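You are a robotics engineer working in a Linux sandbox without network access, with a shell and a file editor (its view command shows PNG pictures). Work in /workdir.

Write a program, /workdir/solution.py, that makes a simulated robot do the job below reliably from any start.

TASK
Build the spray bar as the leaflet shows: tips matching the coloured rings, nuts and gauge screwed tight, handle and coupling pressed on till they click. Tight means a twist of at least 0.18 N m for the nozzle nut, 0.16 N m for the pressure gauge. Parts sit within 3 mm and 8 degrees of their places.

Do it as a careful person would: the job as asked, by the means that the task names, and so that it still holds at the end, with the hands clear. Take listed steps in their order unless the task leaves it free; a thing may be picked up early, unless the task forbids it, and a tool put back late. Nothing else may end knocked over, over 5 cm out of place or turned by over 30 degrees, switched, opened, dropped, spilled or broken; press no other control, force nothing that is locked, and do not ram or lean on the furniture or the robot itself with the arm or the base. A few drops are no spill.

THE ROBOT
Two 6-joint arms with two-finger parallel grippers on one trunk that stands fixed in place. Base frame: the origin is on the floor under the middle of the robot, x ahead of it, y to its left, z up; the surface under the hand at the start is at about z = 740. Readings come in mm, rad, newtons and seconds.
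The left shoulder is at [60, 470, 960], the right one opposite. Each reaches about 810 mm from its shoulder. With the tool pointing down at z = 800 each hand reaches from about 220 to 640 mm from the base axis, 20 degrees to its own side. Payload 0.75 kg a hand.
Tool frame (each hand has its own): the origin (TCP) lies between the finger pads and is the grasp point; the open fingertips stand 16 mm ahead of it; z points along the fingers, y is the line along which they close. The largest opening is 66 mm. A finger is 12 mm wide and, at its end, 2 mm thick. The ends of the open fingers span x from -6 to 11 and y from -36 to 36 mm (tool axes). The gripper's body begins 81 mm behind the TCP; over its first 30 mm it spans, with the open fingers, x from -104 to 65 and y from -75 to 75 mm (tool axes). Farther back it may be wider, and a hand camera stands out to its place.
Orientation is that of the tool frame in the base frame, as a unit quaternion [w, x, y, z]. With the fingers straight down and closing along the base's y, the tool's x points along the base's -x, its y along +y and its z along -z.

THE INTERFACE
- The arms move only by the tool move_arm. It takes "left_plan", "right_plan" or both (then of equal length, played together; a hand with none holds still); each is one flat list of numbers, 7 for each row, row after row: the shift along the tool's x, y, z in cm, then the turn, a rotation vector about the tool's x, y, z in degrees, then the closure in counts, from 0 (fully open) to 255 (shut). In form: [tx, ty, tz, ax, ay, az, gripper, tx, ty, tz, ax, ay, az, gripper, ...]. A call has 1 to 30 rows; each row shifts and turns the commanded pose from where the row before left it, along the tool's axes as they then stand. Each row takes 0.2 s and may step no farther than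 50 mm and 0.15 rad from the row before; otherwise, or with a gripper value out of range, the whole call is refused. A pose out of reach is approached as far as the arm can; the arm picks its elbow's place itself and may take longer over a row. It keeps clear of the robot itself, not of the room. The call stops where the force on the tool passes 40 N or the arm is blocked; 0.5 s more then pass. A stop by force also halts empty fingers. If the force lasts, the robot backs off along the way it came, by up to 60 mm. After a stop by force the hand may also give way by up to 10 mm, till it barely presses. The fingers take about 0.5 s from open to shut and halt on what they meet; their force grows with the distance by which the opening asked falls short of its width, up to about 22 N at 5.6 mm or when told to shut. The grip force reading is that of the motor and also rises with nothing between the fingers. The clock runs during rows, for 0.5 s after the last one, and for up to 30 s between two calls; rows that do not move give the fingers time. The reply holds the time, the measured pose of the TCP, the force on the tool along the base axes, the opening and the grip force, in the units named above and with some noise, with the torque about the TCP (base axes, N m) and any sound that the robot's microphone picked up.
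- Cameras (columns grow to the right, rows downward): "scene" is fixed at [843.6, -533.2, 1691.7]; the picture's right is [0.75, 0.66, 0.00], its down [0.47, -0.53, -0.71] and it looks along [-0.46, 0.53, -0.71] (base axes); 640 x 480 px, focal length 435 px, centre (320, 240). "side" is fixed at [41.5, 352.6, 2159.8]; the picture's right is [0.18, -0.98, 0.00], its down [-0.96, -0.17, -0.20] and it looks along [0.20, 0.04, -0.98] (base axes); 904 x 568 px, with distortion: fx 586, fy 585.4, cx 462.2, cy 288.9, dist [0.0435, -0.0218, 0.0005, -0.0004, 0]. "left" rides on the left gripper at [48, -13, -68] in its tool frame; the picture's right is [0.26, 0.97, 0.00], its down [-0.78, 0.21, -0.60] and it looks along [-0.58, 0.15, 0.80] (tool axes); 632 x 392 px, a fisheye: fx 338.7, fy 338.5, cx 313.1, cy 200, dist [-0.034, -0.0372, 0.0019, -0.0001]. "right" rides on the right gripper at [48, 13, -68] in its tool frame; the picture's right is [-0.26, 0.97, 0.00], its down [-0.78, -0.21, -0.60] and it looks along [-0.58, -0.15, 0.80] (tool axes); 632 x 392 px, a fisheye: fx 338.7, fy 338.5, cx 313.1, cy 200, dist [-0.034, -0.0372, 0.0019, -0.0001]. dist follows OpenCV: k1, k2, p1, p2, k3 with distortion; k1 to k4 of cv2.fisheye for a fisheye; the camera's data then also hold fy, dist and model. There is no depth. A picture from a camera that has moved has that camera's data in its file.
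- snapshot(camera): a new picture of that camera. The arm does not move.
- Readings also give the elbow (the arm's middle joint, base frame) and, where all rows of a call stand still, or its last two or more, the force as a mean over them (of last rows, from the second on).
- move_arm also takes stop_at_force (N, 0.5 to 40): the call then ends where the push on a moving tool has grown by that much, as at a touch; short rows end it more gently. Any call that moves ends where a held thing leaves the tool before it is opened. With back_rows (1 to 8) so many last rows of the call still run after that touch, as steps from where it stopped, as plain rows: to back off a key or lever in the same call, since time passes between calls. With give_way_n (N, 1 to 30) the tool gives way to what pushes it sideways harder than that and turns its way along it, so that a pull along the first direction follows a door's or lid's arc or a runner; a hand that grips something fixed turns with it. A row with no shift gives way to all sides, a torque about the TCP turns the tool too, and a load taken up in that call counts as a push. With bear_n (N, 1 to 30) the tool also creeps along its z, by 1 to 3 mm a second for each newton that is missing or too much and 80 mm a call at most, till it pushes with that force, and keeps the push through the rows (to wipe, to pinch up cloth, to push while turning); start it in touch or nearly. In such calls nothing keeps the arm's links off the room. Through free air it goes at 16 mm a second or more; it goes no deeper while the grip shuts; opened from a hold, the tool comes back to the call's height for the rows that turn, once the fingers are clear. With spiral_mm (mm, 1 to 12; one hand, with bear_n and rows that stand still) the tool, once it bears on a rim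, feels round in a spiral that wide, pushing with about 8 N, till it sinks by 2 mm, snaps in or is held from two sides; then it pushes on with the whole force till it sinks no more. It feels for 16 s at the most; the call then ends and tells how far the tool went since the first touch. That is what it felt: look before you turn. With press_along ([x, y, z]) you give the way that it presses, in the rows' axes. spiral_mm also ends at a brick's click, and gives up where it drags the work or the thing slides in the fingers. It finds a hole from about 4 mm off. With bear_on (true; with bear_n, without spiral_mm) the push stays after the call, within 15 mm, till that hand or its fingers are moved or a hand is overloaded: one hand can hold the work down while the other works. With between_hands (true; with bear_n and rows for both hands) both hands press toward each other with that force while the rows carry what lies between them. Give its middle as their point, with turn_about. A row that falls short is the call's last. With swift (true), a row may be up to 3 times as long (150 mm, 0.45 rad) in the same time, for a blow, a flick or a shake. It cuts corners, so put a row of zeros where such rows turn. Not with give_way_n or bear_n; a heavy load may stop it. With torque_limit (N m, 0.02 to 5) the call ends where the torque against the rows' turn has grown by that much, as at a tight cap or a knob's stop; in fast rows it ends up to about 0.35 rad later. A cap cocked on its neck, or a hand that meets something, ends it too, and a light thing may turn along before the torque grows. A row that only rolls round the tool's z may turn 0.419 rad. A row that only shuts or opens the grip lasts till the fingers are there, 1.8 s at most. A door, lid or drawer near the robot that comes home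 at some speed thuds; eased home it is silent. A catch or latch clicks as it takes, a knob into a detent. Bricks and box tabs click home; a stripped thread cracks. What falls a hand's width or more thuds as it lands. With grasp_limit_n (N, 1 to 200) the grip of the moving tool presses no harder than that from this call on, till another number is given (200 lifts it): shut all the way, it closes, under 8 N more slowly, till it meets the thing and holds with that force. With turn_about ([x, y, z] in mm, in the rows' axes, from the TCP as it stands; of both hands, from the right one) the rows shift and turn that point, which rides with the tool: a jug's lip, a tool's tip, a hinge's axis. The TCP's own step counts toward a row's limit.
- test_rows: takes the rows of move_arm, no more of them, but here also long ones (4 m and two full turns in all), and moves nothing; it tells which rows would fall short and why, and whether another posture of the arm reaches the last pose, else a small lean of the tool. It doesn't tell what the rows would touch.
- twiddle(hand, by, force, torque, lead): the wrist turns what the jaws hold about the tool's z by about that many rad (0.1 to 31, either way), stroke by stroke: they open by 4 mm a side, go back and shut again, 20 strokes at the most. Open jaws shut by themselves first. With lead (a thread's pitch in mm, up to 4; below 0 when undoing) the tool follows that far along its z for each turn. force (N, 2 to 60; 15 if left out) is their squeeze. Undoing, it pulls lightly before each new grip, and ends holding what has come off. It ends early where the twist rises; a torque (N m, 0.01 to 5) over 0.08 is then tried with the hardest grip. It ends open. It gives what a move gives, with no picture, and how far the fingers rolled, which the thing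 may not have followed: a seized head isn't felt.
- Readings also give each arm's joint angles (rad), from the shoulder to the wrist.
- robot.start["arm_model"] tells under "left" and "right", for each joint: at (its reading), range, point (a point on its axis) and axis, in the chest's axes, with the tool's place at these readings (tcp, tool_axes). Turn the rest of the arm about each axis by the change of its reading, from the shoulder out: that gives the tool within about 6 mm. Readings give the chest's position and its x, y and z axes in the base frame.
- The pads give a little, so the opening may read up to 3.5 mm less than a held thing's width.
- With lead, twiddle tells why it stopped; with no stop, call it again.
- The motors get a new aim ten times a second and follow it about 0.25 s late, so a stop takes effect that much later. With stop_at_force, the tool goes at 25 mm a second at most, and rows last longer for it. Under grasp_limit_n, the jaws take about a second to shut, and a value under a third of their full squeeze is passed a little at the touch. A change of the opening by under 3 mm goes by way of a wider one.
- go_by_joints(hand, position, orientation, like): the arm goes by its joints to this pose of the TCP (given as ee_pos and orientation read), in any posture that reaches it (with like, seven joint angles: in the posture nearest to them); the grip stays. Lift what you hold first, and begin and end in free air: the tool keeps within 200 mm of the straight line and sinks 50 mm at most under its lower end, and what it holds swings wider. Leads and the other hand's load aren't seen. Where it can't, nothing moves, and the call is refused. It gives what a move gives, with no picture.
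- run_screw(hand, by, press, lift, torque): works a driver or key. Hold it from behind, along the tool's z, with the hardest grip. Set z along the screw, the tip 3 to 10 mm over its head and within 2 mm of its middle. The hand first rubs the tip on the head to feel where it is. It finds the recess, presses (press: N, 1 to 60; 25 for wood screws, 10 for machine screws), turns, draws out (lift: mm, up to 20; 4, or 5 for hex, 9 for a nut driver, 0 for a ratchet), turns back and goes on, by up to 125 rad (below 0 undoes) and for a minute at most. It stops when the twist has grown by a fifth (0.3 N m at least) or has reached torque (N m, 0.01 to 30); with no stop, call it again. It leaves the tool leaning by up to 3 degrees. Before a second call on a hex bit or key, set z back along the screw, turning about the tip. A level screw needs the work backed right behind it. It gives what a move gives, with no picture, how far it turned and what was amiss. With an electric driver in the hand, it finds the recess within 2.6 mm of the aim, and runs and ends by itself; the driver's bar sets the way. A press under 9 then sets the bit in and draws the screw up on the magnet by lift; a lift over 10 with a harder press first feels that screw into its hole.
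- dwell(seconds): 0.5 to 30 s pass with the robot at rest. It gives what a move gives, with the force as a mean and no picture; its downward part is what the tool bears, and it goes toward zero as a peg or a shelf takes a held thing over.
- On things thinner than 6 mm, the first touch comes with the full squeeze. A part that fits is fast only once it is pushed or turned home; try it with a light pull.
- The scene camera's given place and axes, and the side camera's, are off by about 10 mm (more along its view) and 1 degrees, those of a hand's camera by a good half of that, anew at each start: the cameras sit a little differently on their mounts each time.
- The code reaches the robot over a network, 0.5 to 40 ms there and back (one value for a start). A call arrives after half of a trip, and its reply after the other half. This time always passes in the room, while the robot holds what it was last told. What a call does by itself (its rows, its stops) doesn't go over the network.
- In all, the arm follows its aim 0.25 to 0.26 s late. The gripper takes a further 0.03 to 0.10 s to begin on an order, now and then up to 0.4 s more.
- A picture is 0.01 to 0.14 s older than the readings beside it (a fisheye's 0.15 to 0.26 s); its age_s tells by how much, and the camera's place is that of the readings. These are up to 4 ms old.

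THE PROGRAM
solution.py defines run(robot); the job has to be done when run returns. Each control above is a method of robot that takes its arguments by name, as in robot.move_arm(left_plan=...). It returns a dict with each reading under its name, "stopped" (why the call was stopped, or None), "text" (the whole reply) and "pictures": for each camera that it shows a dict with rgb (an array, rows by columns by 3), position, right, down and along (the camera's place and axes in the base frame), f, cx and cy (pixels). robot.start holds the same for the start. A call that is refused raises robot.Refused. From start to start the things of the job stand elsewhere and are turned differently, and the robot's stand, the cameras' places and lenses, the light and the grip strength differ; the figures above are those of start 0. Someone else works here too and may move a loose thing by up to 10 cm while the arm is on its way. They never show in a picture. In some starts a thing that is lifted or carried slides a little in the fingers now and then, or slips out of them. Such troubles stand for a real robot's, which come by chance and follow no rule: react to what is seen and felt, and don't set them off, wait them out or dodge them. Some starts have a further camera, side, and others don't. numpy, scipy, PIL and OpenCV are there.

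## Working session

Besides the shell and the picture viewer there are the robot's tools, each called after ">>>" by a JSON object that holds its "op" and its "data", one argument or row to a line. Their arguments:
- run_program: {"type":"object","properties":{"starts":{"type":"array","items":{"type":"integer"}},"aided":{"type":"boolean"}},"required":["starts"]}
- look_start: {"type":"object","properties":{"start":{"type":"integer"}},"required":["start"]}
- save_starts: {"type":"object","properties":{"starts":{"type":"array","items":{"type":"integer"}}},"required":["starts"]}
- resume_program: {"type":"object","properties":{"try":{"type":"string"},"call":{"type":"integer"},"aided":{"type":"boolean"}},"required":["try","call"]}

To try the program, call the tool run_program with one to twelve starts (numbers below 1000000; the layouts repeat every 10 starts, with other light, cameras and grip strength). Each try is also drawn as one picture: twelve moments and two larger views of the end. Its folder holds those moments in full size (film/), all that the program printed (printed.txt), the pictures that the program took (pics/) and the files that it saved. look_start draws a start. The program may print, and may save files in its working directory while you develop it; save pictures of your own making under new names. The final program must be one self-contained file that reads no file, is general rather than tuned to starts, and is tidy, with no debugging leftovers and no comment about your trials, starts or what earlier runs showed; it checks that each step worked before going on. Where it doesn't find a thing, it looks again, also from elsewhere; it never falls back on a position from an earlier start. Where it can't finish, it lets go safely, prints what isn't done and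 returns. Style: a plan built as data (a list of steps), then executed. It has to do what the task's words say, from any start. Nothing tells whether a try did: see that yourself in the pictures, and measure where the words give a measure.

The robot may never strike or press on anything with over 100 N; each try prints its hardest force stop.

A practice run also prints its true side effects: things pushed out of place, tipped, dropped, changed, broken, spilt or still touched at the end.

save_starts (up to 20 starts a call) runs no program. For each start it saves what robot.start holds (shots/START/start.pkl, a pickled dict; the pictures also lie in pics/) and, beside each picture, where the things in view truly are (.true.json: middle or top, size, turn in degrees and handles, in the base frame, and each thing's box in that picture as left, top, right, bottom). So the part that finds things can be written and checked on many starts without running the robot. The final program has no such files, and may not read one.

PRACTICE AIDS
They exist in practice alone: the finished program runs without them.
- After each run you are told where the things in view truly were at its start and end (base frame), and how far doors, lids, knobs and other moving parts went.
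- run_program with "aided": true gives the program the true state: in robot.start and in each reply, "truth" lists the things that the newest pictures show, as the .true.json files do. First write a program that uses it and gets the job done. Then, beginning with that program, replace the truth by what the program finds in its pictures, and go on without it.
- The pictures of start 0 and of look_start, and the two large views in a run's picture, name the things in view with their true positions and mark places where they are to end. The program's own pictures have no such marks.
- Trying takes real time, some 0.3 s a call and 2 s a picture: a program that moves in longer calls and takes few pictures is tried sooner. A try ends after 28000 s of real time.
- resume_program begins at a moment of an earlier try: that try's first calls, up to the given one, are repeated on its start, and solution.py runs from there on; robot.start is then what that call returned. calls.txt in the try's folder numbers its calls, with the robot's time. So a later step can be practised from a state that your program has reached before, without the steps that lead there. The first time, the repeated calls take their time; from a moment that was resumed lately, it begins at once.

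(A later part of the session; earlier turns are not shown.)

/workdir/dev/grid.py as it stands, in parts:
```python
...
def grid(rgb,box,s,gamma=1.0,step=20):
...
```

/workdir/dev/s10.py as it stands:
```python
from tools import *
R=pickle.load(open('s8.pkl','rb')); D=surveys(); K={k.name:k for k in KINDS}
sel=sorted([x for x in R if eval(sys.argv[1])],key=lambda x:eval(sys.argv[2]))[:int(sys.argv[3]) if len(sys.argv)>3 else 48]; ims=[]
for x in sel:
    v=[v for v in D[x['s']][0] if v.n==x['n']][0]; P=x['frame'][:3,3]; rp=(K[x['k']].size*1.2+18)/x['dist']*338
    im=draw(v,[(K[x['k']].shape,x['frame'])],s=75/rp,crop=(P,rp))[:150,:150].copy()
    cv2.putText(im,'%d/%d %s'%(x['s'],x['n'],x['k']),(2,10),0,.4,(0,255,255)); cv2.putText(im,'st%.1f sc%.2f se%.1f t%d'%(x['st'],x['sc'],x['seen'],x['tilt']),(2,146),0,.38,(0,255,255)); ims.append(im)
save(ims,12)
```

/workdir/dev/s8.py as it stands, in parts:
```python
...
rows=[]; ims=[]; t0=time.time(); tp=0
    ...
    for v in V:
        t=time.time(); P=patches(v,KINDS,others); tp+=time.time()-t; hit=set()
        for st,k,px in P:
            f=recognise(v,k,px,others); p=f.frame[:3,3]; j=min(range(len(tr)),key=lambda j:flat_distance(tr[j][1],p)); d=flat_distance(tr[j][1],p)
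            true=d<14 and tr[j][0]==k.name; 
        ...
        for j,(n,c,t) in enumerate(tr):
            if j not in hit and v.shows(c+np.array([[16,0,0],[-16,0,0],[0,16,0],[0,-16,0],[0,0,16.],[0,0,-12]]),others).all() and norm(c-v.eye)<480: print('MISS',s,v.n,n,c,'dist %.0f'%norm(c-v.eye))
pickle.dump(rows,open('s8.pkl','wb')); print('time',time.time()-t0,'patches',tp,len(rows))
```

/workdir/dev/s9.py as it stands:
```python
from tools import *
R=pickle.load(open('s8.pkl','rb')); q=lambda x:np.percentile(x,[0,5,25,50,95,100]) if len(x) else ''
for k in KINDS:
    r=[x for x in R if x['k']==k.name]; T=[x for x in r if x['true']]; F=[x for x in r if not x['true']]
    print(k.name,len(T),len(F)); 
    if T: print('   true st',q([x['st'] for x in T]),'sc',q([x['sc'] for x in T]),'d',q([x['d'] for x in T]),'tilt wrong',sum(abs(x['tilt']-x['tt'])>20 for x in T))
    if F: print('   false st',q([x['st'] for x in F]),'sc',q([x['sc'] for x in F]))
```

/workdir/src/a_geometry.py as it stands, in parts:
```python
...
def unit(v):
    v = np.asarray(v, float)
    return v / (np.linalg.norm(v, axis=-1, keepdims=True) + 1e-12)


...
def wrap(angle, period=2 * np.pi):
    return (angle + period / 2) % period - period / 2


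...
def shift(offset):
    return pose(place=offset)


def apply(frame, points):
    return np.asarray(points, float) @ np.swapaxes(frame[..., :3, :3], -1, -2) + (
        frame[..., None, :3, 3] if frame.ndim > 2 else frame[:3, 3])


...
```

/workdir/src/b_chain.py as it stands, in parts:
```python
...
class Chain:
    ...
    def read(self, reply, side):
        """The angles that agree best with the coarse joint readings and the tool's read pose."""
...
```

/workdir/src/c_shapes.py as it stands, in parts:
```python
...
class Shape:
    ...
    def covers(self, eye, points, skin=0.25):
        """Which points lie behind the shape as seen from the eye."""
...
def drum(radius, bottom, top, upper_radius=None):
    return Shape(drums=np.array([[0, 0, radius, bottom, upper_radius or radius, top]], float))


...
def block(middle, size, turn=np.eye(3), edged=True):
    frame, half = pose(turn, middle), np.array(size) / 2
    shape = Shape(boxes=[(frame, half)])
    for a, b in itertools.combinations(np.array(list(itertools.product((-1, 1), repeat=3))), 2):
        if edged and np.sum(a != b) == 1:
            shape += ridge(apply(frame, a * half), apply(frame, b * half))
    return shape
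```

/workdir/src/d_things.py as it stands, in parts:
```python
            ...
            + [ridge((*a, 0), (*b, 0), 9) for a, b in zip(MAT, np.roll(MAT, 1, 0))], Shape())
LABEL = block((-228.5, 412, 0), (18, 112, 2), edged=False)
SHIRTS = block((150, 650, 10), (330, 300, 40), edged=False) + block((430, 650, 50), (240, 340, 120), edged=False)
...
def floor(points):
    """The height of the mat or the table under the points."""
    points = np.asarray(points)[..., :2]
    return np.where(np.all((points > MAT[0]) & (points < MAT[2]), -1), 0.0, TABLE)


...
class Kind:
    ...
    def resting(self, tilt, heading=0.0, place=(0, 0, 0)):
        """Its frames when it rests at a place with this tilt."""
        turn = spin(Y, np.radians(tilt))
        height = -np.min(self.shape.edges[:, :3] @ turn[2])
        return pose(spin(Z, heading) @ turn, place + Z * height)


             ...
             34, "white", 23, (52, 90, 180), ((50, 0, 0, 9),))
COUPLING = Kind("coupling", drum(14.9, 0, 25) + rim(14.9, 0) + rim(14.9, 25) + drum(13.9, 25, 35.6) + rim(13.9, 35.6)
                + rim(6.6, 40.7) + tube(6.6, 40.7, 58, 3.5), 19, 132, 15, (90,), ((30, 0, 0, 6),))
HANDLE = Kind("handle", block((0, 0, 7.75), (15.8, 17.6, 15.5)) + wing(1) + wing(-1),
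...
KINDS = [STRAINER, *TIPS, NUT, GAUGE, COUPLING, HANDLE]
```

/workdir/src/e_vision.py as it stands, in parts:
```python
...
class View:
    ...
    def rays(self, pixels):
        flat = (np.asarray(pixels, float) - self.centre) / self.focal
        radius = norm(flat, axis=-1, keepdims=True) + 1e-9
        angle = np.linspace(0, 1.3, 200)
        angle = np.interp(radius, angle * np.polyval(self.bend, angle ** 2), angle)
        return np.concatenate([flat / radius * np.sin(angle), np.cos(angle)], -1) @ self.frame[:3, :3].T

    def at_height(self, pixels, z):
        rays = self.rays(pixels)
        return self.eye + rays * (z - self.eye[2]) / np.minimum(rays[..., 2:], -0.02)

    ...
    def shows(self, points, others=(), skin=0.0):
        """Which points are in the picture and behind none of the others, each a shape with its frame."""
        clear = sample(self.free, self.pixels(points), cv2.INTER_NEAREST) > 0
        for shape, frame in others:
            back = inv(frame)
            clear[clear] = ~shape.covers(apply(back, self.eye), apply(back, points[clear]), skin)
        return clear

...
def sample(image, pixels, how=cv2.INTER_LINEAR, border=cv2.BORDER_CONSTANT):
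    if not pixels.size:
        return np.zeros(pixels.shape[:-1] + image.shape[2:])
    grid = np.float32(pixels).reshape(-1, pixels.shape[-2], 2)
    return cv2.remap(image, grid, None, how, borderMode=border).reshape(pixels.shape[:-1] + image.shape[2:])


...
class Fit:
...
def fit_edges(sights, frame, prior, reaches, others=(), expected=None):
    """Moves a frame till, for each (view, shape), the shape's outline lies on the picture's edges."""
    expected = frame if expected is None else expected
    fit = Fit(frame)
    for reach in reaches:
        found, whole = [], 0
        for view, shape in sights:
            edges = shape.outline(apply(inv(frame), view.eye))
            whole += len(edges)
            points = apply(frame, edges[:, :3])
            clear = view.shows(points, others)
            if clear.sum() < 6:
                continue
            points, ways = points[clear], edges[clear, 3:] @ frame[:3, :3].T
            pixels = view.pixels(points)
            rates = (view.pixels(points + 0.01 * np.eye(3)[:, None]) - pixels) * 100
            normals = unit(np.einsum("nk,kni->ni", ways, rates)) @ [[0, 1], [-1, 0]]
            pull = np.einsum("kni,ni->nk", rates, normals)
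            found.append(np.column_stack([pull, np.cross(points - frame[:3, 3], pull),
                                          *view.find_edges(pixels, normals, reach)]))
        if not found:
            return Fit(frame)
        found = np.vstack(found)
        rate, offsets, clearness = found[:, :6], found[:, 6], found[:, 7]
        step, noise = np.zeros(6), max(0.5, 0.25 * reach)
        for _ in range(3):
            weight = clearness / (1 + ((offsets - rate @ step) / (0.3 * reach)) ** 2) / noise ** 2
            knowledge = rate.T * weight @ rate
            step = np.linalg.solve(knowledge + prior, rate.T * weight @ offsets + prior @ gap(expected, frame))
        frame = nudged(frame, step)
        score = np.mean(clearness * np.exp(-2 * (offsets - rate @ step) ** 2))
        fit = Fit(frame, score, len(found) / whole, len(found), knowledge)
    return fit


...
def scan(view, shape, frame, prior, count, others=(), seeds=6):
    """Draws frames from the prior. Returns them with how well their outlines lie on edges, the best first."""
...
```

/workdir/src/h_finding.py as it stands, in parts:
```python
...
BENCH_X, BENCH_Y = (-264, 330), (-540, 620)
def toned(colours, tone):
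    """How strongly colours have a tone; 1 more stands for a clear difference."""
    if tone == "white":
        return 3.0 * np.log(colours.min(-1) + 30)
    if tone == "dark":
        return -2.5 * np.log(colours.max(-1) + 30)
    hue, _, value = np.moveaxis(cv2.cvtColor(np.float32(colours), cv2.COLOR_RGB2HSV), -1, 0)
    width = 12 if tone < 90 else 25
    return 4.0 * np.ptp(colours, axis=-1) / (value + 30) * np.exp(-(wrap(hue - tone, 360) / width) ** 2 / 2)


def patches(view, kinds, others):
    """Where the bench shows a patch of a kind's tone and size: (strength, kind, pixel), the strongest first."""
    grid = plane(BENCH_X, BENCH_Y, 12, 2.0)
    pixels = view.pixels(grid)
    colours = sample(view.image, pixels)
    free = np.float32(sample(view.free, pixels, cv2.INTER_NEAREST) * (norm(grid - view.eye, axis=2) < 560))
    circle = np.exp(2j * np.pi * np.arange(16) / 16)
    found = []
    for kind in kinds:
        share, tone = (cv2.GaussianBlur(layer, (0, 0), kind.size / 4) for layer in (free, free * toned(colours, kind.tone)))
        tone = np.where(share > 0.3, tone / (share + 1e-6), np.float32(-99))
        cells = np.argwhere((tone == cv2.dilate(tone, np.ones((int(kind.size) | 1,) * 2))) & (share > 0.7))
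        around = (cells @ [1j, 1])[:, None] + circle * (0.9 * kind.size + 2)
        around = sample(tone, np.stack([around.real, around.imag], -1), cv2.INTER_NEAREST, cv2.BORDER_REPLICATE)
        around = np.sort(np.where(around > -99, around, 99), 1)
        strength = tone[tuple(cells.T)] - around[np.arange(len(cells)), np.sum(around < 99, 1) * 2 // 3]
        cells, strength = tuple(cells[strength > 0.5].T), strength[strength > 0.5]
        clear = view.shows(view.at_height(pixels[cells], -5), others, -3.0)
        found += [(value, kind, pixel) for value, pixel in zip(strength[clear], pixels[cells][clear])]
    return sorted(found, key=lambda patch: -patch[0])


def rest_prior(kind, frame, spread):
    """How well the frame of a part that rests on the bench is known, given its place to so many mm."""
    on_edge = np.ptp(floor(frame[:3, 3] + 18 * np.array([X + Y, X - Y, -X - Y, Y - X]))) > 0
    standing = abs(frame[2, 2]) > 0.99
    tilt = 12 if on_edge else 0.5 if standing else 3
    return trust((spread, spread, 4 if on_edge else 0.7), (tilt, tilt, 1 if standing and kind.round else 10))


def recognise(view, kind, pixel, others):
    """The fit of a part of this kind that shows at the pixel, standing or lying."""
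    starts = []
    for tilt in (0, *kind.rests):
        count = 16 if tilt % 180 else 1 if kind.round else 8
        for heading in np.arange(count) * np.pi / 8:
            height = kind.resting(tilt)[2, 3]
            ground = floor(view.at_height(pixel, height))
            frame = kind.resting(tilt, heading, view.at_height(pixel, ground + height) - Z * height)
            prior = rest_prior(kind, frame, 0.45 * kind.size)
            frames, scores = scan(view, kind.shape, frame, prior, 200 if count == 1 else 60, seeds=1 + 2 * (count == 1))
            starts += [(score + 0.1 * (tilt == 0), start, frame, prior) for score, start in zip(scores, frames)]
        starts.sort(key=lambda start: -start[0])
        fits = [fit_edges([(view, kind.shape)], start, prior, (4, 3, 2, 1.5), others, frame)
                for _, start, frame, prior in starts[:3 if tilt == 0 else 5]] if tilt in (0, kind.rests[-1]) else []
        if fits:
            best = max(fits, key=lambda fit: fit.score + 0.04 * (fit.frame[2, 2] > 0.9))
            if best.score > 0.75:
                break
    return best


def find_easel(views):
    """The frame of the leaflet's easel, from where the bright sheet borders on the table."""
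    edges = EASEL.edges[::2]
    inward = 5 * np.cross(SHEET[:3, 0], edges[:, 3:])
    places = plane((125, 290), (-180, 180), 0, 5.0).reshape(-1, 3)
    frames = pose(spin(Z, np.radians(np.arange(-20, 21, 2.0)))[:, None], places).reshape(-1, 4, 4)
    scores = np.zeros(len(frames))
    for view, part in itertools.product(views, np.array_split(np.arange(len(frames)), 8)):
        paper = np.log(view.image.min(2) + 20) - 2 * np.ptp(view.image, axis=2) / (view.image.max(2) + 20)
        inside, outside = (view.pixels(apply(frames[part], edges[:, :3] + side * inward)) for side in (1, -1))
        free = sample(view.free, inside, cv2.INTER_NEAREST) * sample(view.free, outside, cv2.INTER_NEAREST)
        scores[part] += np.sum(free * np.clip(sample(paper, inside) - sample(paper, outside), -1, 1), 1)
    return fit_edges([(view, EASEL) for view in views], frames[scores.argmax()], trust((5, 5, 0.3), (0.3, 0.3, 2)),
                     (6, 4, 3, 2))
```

View /workdir/v/a.png

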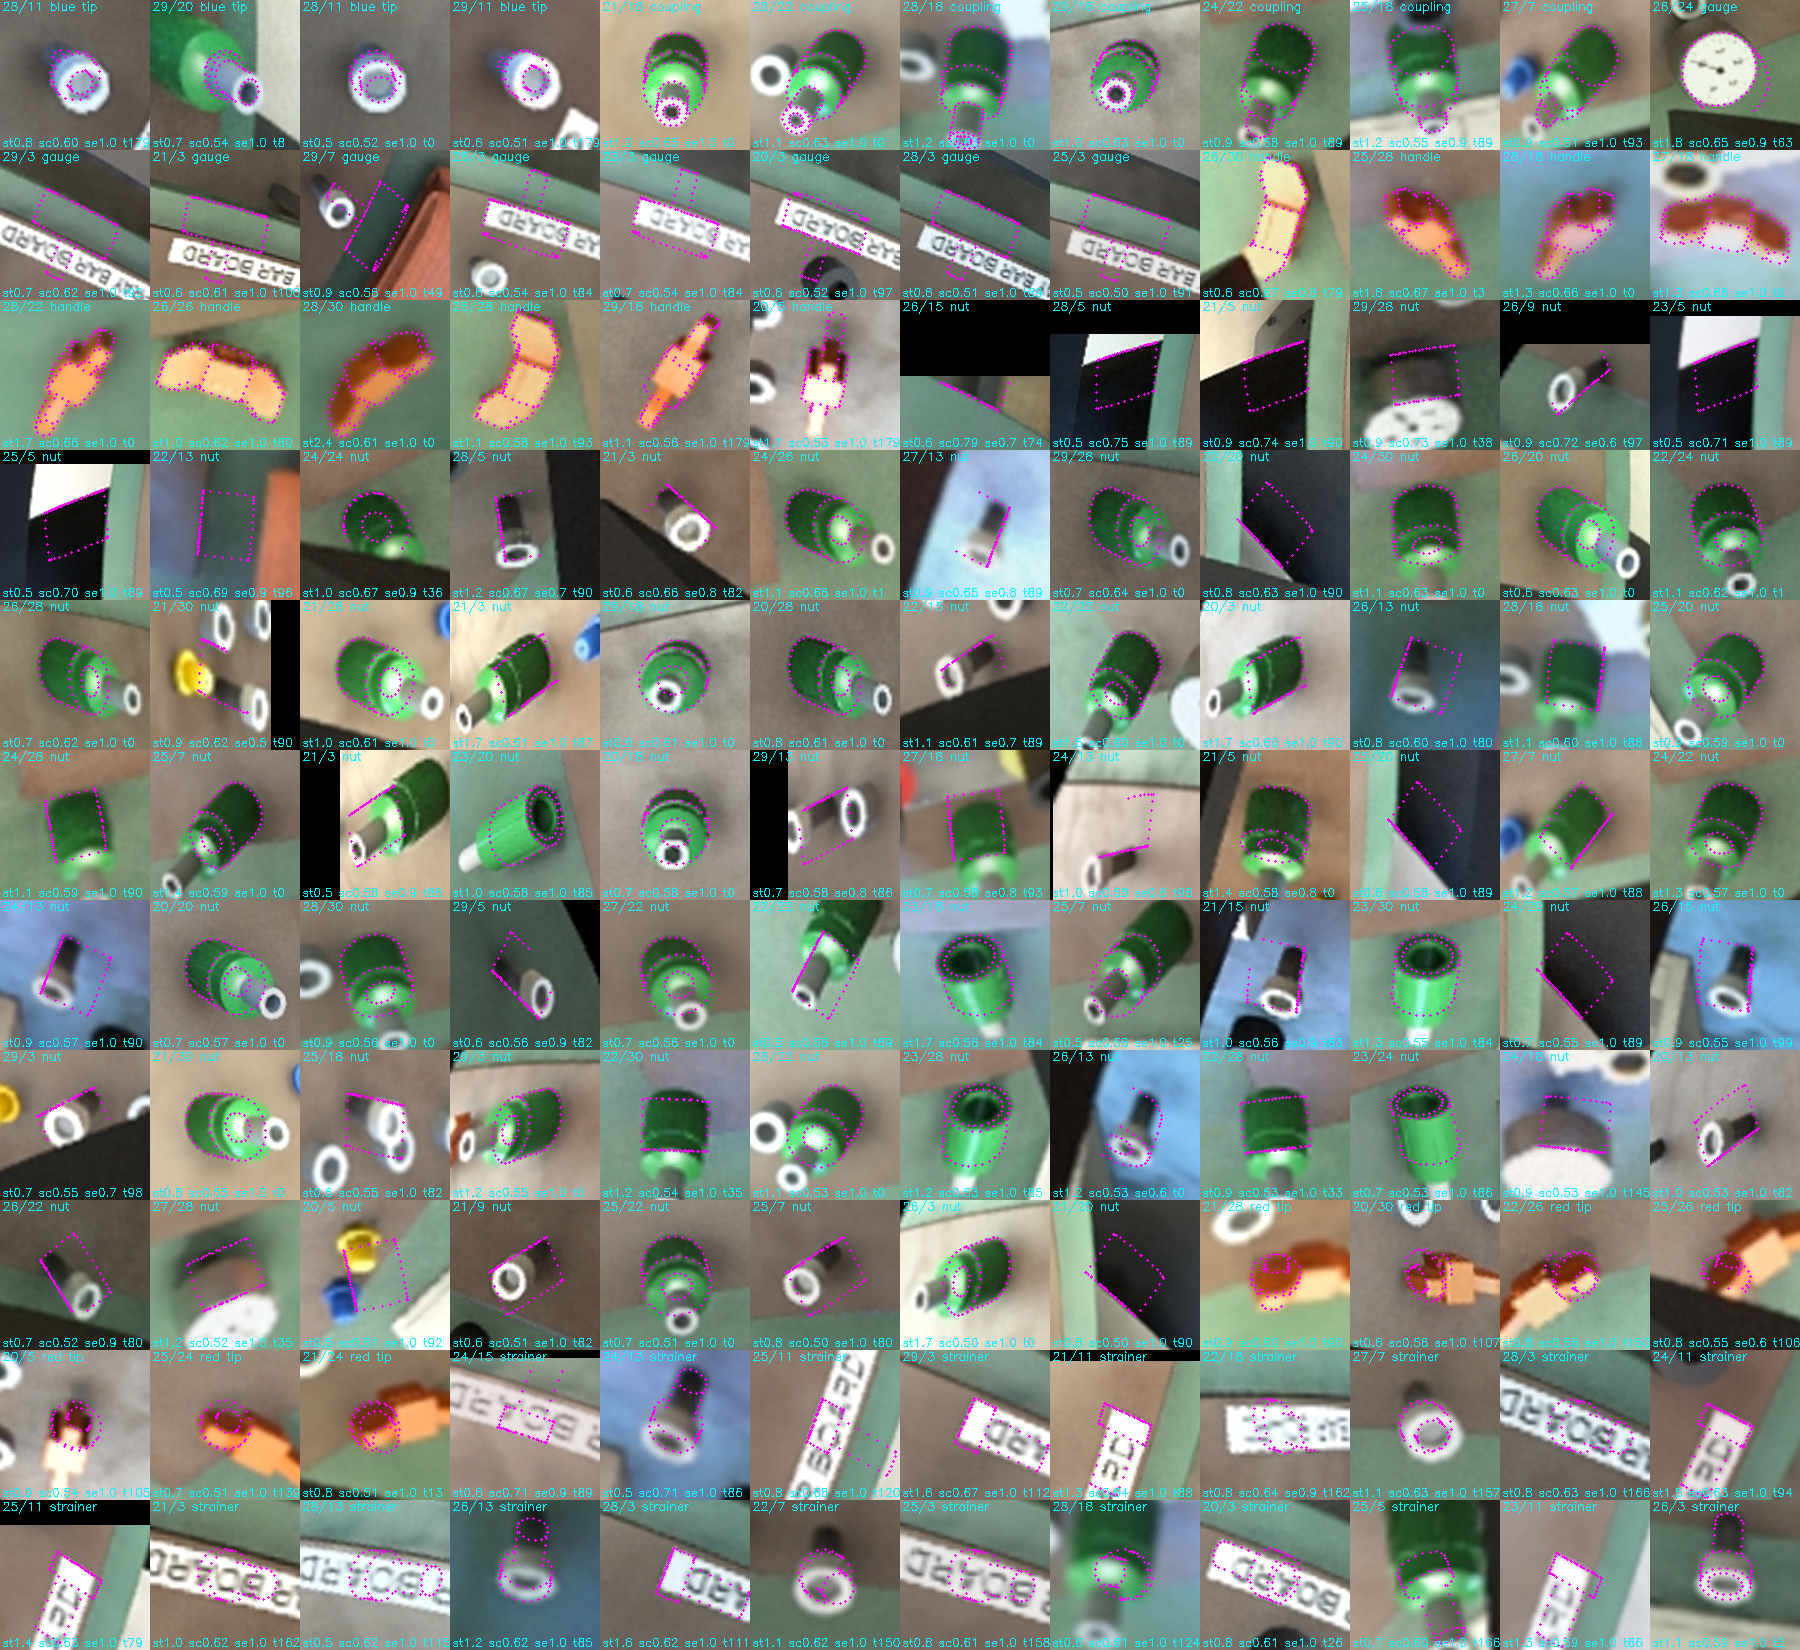

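```bash
cd /workdir; python3 - <<'E'
p='src/d_things.py'; s=open(p).read()
s=s.replace("LABEL = block((-228.5, 412, 0), (18, 112, 2), edged=False)","LABEL = block((-228.5, 393, -1), (18, 150, 2), edged=False)")
s=s.replace("drum(14.9, 0, 25) + rim(14.9, 0) + rim(14.9, 25) + drum(13.9, 25, 35.6) + rim(13.9, 35.6)\n                + rim(6.6, 40.7)","drum(14.9, 0, 25) + rim(14.9, 0) + rim(9.5, 0) + rim(14.9, 25) + drum(13.9, 25, 35.6)\n                + rim(13.9, 35.6) + rim(6.6, 40.7)")
open(p,'w').write(s)
p='src/e_vision.py'; s=open(p).read()
s=s.replace('''            normals = unit(np.einsum("nk,kni->ni", ways, rates)) @ [[0, 1], [-1, 0]]
''','''            normals = unit(np.einsum("nk,kni->ni", ways, rates)) @ [[0, 1], [-1, 0]]
            sectors.append(np.int32(np.arctan2(normals[:, 0], normals[:, 1]) % np.pi * 1.27))
''')
s=s.replace("found, whole = [], 0","found, sectors, whole = [], [], 0")
s=s.replace('''        score = np.mean(clearness * np.exp(-2 * (offsets - rate @ step) ** 2))
''','''        sectors = np.concatenate(sectors)
        score = np.average(clearness * np.exp(-2 * (offsets - rate @ step) ** 2),
                           weights=1 / (np.bincount(sectors)[sectors] + 0.1 * len(found)))
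''')
open(p,'w').write(s)
p='src/h_finding.py'; s=open(p).read()
s=s.replace('''    if tone == "white":
        return 3.0 * np.log(colours.min(-1) + 30)
    if tone == "dark":
        return -2.5 * np.log(colours.max(-1) + 30)
    hue, _, value = np.moveaxis(cv2.cvtColor(np.float32(colours), cv2.COLOR_RGB2HSV), -1, 0)
    width = 12 if tone < 90 else 25
    return 4.0 * np.ptp(colours, axis=-1) / (value + 30) * np.exp(-(wrap(hue - tone, 360) / width) ** 2 / 2)
''','''    hue, saturation, value = np.moveaxis(cv2.cvtColor(colours, cv2.COLOR_RGB2HSV), -1, 0)
    vividness = saturation * value / (value + 30)
    if tone == "white":
        return 3.0 * np.log(value * (1 - saturation) + 30)
    if tone == "dark":
        return -2.5 * np.log(value + 30) - 6 * np.maximum(vividness - 0.25, 0)
    return 4.0 * vividness * np.exp(-(wrap(hue - tone, 360) / (12 if tone < 90 else 25)) ** 2 / 2)
''')
s=s.replace("(share > 0.7))","(share > 0.7)\n                            & (grid[..., 0] > BENCH_X[0] + 10))")
a=s.index('def recognise'); b=s.index('def find_easel')
s=s[:a]+'''def filled(view, shape, frame):
    """The share of the shape's silhouette that differs in colour from what lies around it."""
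    eye = apply(inv(frame), view.eye)
    outline = view.pixels(apply(frame, shape.outline(eye)[:, :3]))
    low, high = outline.min(0) - 0.2 * np.ptp(outline), outline.max(0) + 0.2 * np.ptp(outline)
    pixels = np.stack(np.meshgrid(*np.linspace(low, high, 26).T), -1)
    inside = shape.covers(eye, apply(inv(frame), view.eye + 900 * view.rays(pixels.reshape(-1, 2))), 0.0)
    inside = np.uint8(inside.reshape(26, 26))
    near, far = (cv2.dilate(inside, np.ones((size, size))) for size in (3, 7))
    free = sample(view.free, pixels, cv2.INTER_NEAREST) > 0
    colours = np.sqrt(sample(view.image, pixels) + 20)
    within, around = colours[free & (inside > 0)], colours[free & (far > near)]
    if min(len(within), len(around)) < 10:
        return 0.0
    return np.mean(np.tanh(np.quantile(norm(within[:, None] - around, axis=2), 0.15, axis=1) / 1.5) ** 2)


def recognise(view, kind, pixel, others):
    """The fit of a part of this kind that shows at the pixel, standing or lying; its score counts its fill too."""
    best, starts = Fit(np.eye(4)), []
    for tilt in (0, *kind.rests):
        count = 16 if tilt % 180 else 1 if kind.round else 8
        height = kind.resting(tilt)[2, 3]
        place = view.at_height(pixel, floor(view.at_height(pixel, height)) + height) - Z * height
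        for frame in kind.resting(tilt, np.arange(count) * np.pi / 8, place):
            prior = rest_prior(kind, frame, 0.45 * kind.size)
            frames, scores = scan(view, kind.shape, frame, prior, *((300, (), 3) if count == 1 else (60, (), 1)))
            starts += [(score, start, frame, prior) for score, start in zip(scores, frames)]
        if tilt in (0, kind.rests[-1]):
            for _, start, frame, prior in sorted(starts, key=lambda start: -start[0])[:6 if tilt else 3]:
                fit = fit_edges([(view, kind.shape)], start, prior, (4, 3, 2, 1.5), others, frame)
                fit.score *= np.sqrt(filled(view, kind.shape, fit.frame)) * (0.9 if tilt else 1) * min(1, 1.2 * fit.seen)
                best = max(best, fit, key=lambda fit: fit.score)
            starts = []
        if best.score > 0.68:
            break
    return best


def find_parts(view, kinds, others):
    """The parts that a view shows on the bench, as pairs of kind and fit."""
    found = []

    def hidden(pixel, parts):
        return not view.shows(view.at_height([pixel], -5), [(kind.shape, fit.frame) for kind, fit in parts], -1.5)[0]

    for _, kind, pixel in patches(view, kinds, others)[:30]:
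        if not hidden(pixel, [pair for pair in found if pair[1].score > 0.6]):
            found.append((kind, recognise(view, kind, pixel, others)))
    parts = []
    for kind, fit in sorted(found, key=lambda pair: -pair[1].score * pair[0].size ** 0.3):
        if fit.score > 0.3 and not hidden(view.pixels(fit.frame[:3, 3]), parts):
            parts.append((kind, fit))
    return parts


'''+s[b:]
open(p,'w').write(s)
p='dev/s8.py'; s=open(p).read()
s=s.replace("P=patches(v,KINDS,others)","P=find_parts(v,KINDS,others)").replace("for st,k,px in P:\n            f=recognise(v,k,px,others); p=","for k,f in P:\n            st=filled(v,k.shape,f.frame); px=0; p=")
s=s.replace("print('MISS',s,v.n,n,c,'dist %.0f'%norm(c-v.eye))","K={k.name:k for k in KINDS}[n]; rows.append(dict(s=s,n=v.n,k=n,st=0,sc=0,seen=0,true=None,tilt=t,dist=norm(c-v.eye),frame=shift(c+Z*(K.foot-{'strainer':16,'nut':12,'gauge':23}.get(n,11)))))")
open(p,'w').write(s)
p='dev/s9.py'; s=open(p).read()
s=s.replace("if not x['true']]","if x['true'] is not None and not x['true']]").replace("print(k.name,len(T),len(F))","print(k.name,len(T),len(F),'missed',len(r)-len(T)-len(F))")
open(p,'w').write(s)
E
cd dev; python3 s8.py 20,21,22,23,24,25,26,27,28,29; python3 s9.py;  python3 s10.py "x['true'] is None or (not x['true'] and x['sc']>.38 and not (x['k'] in('coupling','handle') and x['sc']>.6)) or (x['true'] and (x['sc']<.42 or x['d']>4 or abs(x['tilt']-x['tt'])>20))" "(str(x['true']),x['k'],-x['sc'])" 132
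```

```text
time 88.44641971588135 patches 87.16981339454651 631
strainer 91 26 missed 45
   true st [0.65 0.75 0.79 0.84 0.94 0.98] sc [0.34 0.4  0.47 0.51 0.64 0.69] d [ 0.01  0.16  0.42  0.8   9.27 12.81] tilt wrong 9
   false st [0.6  0.62 0.75 0.81 0.89 0.92] sc [0.36 0.36 0.38 0.41 0.53 0.57]
red tip 53 7 missed 10
   true st [0.52 0.77 0.9  0.93 0.98 0.99] sc [0.44 0.46 0.68 0.74 0.84 0.88] d [0.03 0.14 0.34 0.53 5.39 5.75] tilt wrong 3
   false st [0.74 0.75 0.77 0.86 0.92 0.92] sc [0.31 0.32 0.36 0.38 0.51 0.53]
yellow tip 48 1 missed 11
   true st [0.41 0.67 0.9  0.94 0.99 0.99] sc [0.42 0.47 0.59 0.66 0.79 0.82] d [0.06 0.1  0.23 0.48 2.32 3.01] tilt wrong 3
   false st [0.86 0.86 0.86 0.86 0.86 0.86] sc [0.38 0.38 0.38 0.38 0.38 0.38]
blue tip 33 1 missed 6
   true st [0.74 0.83 0.9  0.93 0.98 0.99] sc [0.33 0.38 0.56 0.74 0.82 0.87] d [0.11 0.16 0.31 0.54 5.37 7.36] tilt wrong 5
   false st [0.95 0.95 0.95 0.95 0.95 0.95] sc [0.5 0.5 0.5 0.5 0.5 0.5]
nut 160 23 missed 16
   true st [0.37 0.45 0.65 0.73 0.95 0.98] sc [0.34 0.4  0.52 0.63 0.83 0.88] d [0.06 0.22 0.55 0.9  3.86 9.98] tilt wrong 4
   false st [0.46 0.48 0.59 0.67 0.95 0.99] sc [0.3  0.31 0.34 0.35 0.51 0.54]
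gauge 30 5 missed 6
   true st [0.7  0.73 0.79 0.83 0.94 0.95] sc [0.46 0.52 0.58 0.64 0.79 0.83] d [ 0.11  0.18  0.53  0.9   5.84 10.38] tilt wrong 0
   false st [0.68 0.71 0.81 0.85 0.95 0.96] sc [0.32 0.34 0.43 0.47 0.54 0.54]
coupling 0 34 missed 0
   false st [0.79 0.81 0.85 0.89 0.95 0.96] sc [0.38 0.52 0.62 0.66 0.81 0.86]
handle 0 25 missed 0
   false st [0.79 0.82 0.88 0.95 0.98 0.98] sc [0.3  0.38 0.46 0.65 0.78 0.79]
```

View /workdir/v/a.png

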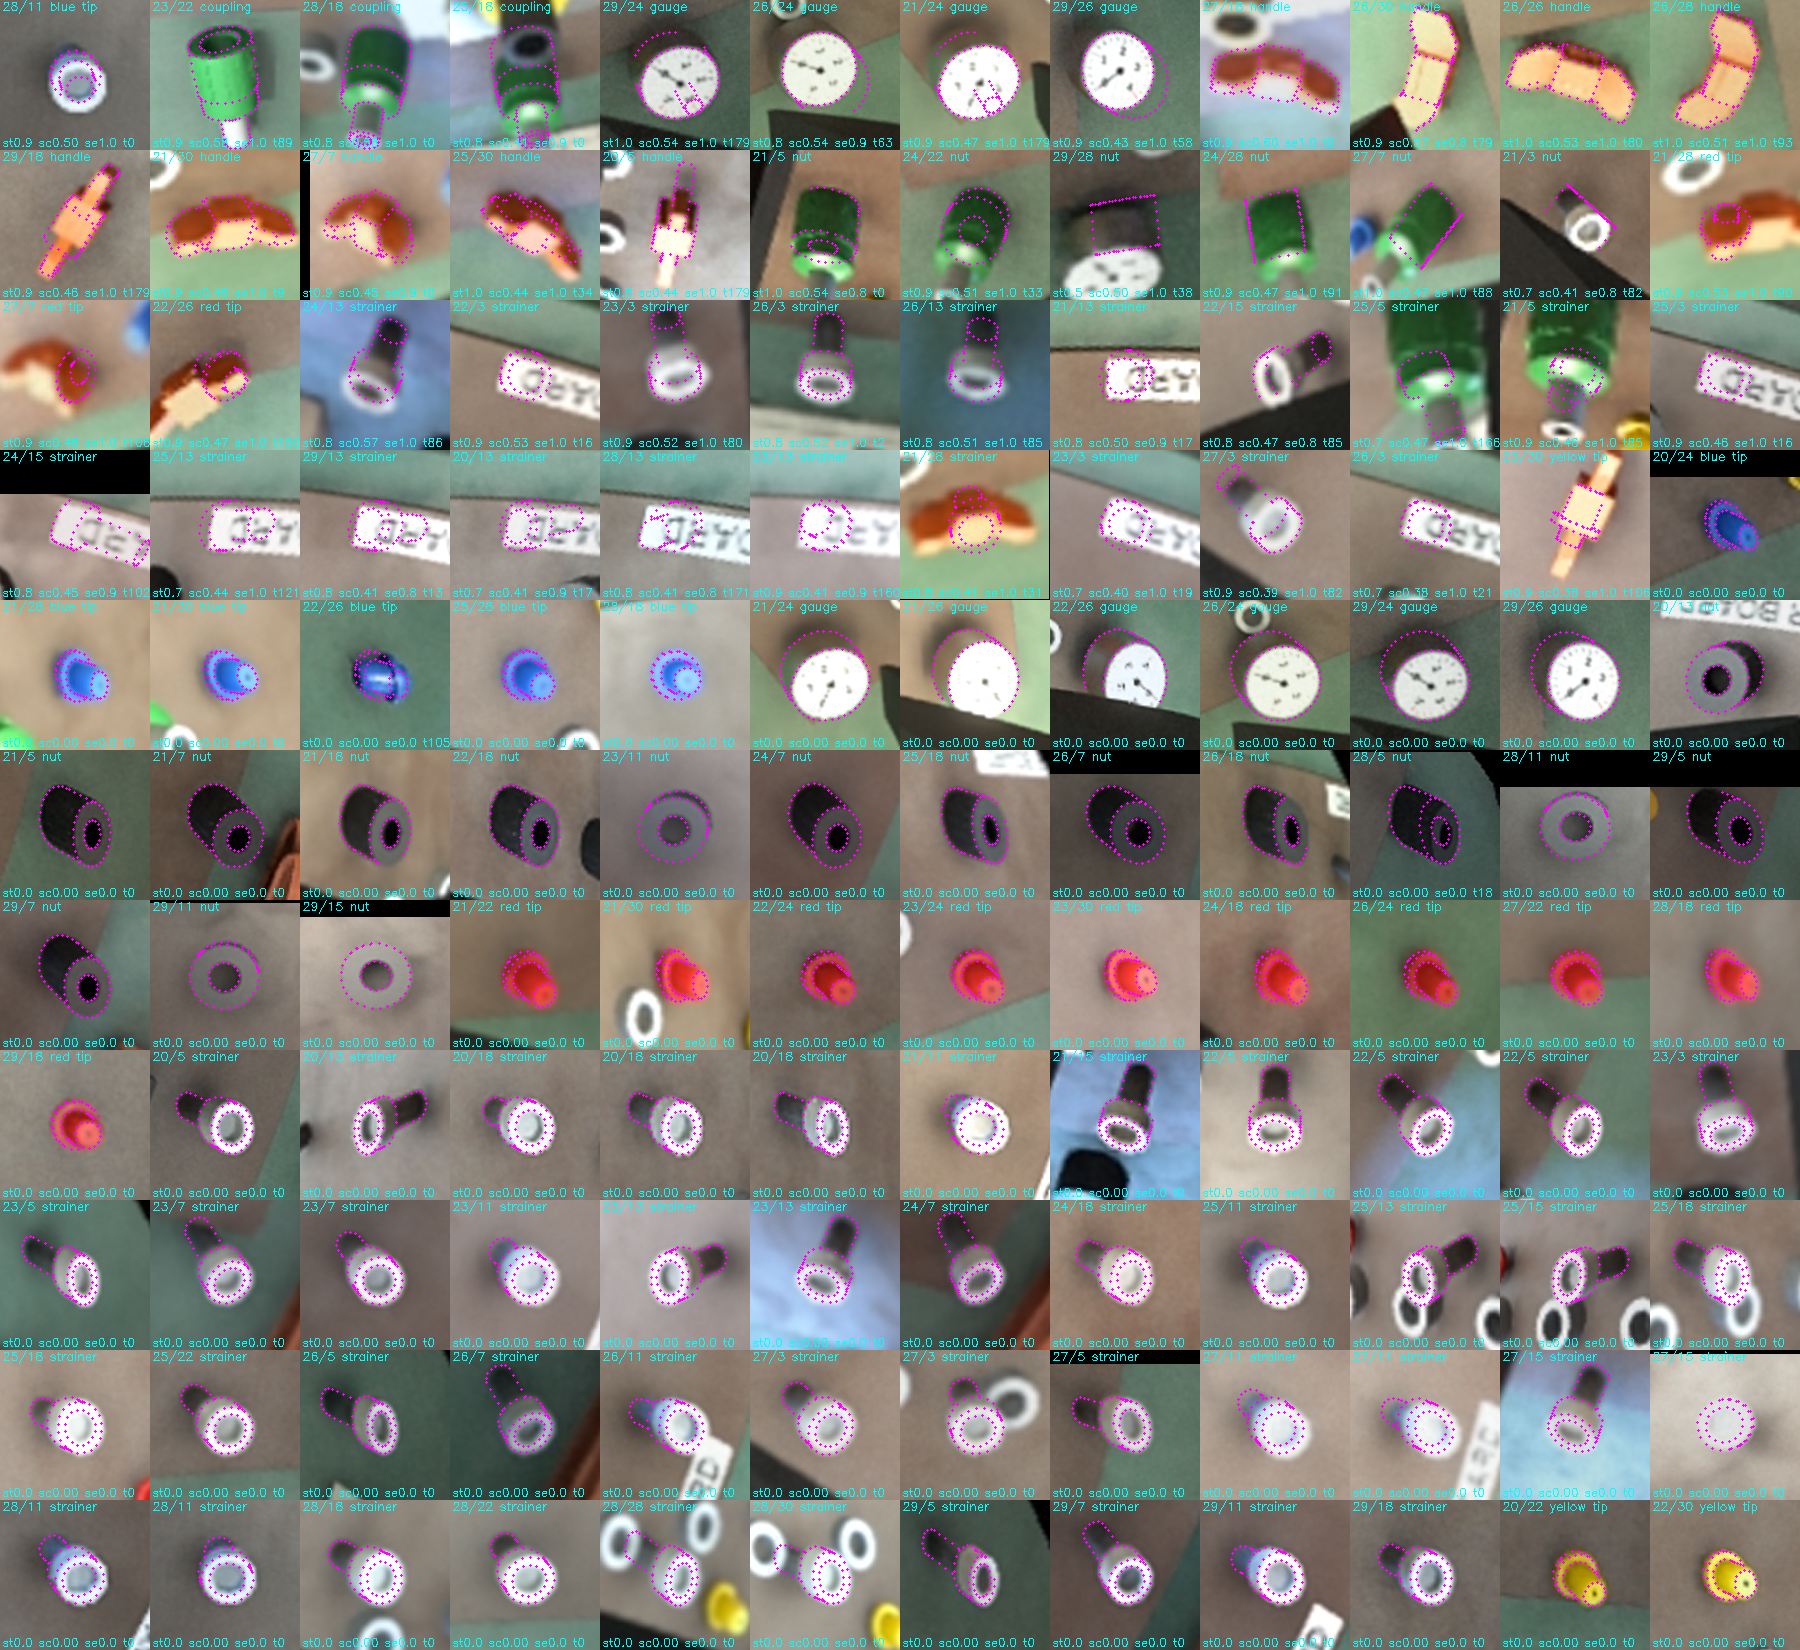

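```bash
cd /workdir; python3 - <<'E'
p='src/d_things.py'; s=open(p).read()
s=s.replace("block((-228.5, 393, -1), (18, 150, 2)","block((-228.5, 385, -1), (18, 166, 2)")
open(p,'w').write(s)
p='src/h_finding.py'; s=open(p).read()
s=s.replace('''    low, high = outline.min(0) - 0.2 * np.ptp(outline), outline.max(0) + 0.2 * np.ptp(outline)
    pixels = np.stack(np.meshgrid(*np.linspace(low, high, 26).T), -1)
''','''    border = 0.2 * np.ptp(outline, axis=0).max()
    pixels = np.stack(np.meshgrid(*np.linspace(outline.min(0) - border, outline.max(0) + border, 26).T), -1)
''')
open(p,'w').write(s)
E
cd dev; python3 s8.py 20,21,22,23,24,25,26,27,28,29; python3 s9.py;  python3 s10.py "x['true'] is None or (not x['true'] and x['sc']>.38 and not (x['k'] in('coupling','handle') and x['sc']>.6)) or (x['true'] and (x['sc']<.42 or x['d']>4 or abs(x['tilt']-x['tt'])>20))" "(str(x['true']),x['k'],-x['sc'])" 132
```

```text
time 86.03601956367493 patches 84.17344808578491 653
strainer 126 14 missed 16
   true st [0.6  0.75 0.81 0.84 0.92 0.97] sc [0.34 0.4  0.47 0.52 0.68 0.74] d [ 0.01  0.13  0.39  0.76  8.21 13.56] tilt wrong 13
   false st [0.61 0.64 0.68 0.76 0.9  0.91] sc [0.31 0.31 0.36 0.42 0.53 0.54]
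red tip 68 7 missed 0
   true st [0.52 0.82 0.9  0.92 0.97 0.98] sc [0.43 0.52 0.69 0.74 0.84 0.89] d [0.03 0.13 0.33 0.5  4.48 5.75] tilt wrong 2
   false st [0.7  0.71 0.74 0.77 0.87 0.88] sc [0.31 0.32 0.35 0.37 0.49 0.52]
yellow tip 62 1 missed 1
   true st [0.61 0.74 0.92 0.96 0.98 0.99] sc [0.42 0.49 0.62 0.67 0.81 0.83] d [0.06 0.11 0.28 0.6  2.15 3.01] tilt wrong 3
   false st [0.6 0.6 0.6 0.6 0.6 0.6] sc [0.32 0.32 0.32 0.32 0.32 0.32]
blue tip 39 2 missed 0
   true st [0.81 0.84 0.89 0.93 0.98 0.98] sc [0.4  0.48 0.61 0.74 0.84 0.87] d [0.11 0.18 0.3  0.48 4.77 7.36] tilt wrong 4
   false st [0.69 0.7  0.74 0.78 0.87 0.88] sc [0.36 0.36 0.36 0.37 0.39 0.39]
nut 177 29 missed 6
   true st [0.36 0.41 0.59 0.69 0.93 0.97] sc [0.32 0.39 0.51 0.62 0.84 0.9 ] d [0.06 0.21 0.54 0.9  3.86 9.98] tilt wrong 2
   false st [0.37 0.47 0.56 0.62 0.94 0.98] sc [0.3  0.3  0.33 0.35 0.52 0.6 ]
gauge 31 3 missed 5
   true st [0.7  0.71 0.78 0.82 0.9  0.91] sc [0.42 0.48 0.57 0.6  0.79 0.81] d [ 0.11  0.18  0.53  0.95  8.86 10.53] tilt wrong 1
   false st [0.82 0.82 0.82 0.83 0.84 0.84] sc [0.45 0.46 0.48 0.5  0.53 0.54]
coupling 0 36 missed 0
   false st [0.78 0.79 0.85 0.89 0.93 0.95] sc [0.39 0.58 0.62 0.69 0.84 0.86]
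handle 0 30 missed 0
   false st [0.81 0.82 0.91 0.95 0.98 0.99] sc [0.36 0.42 0.47 0.65 0.8  0.82]
```

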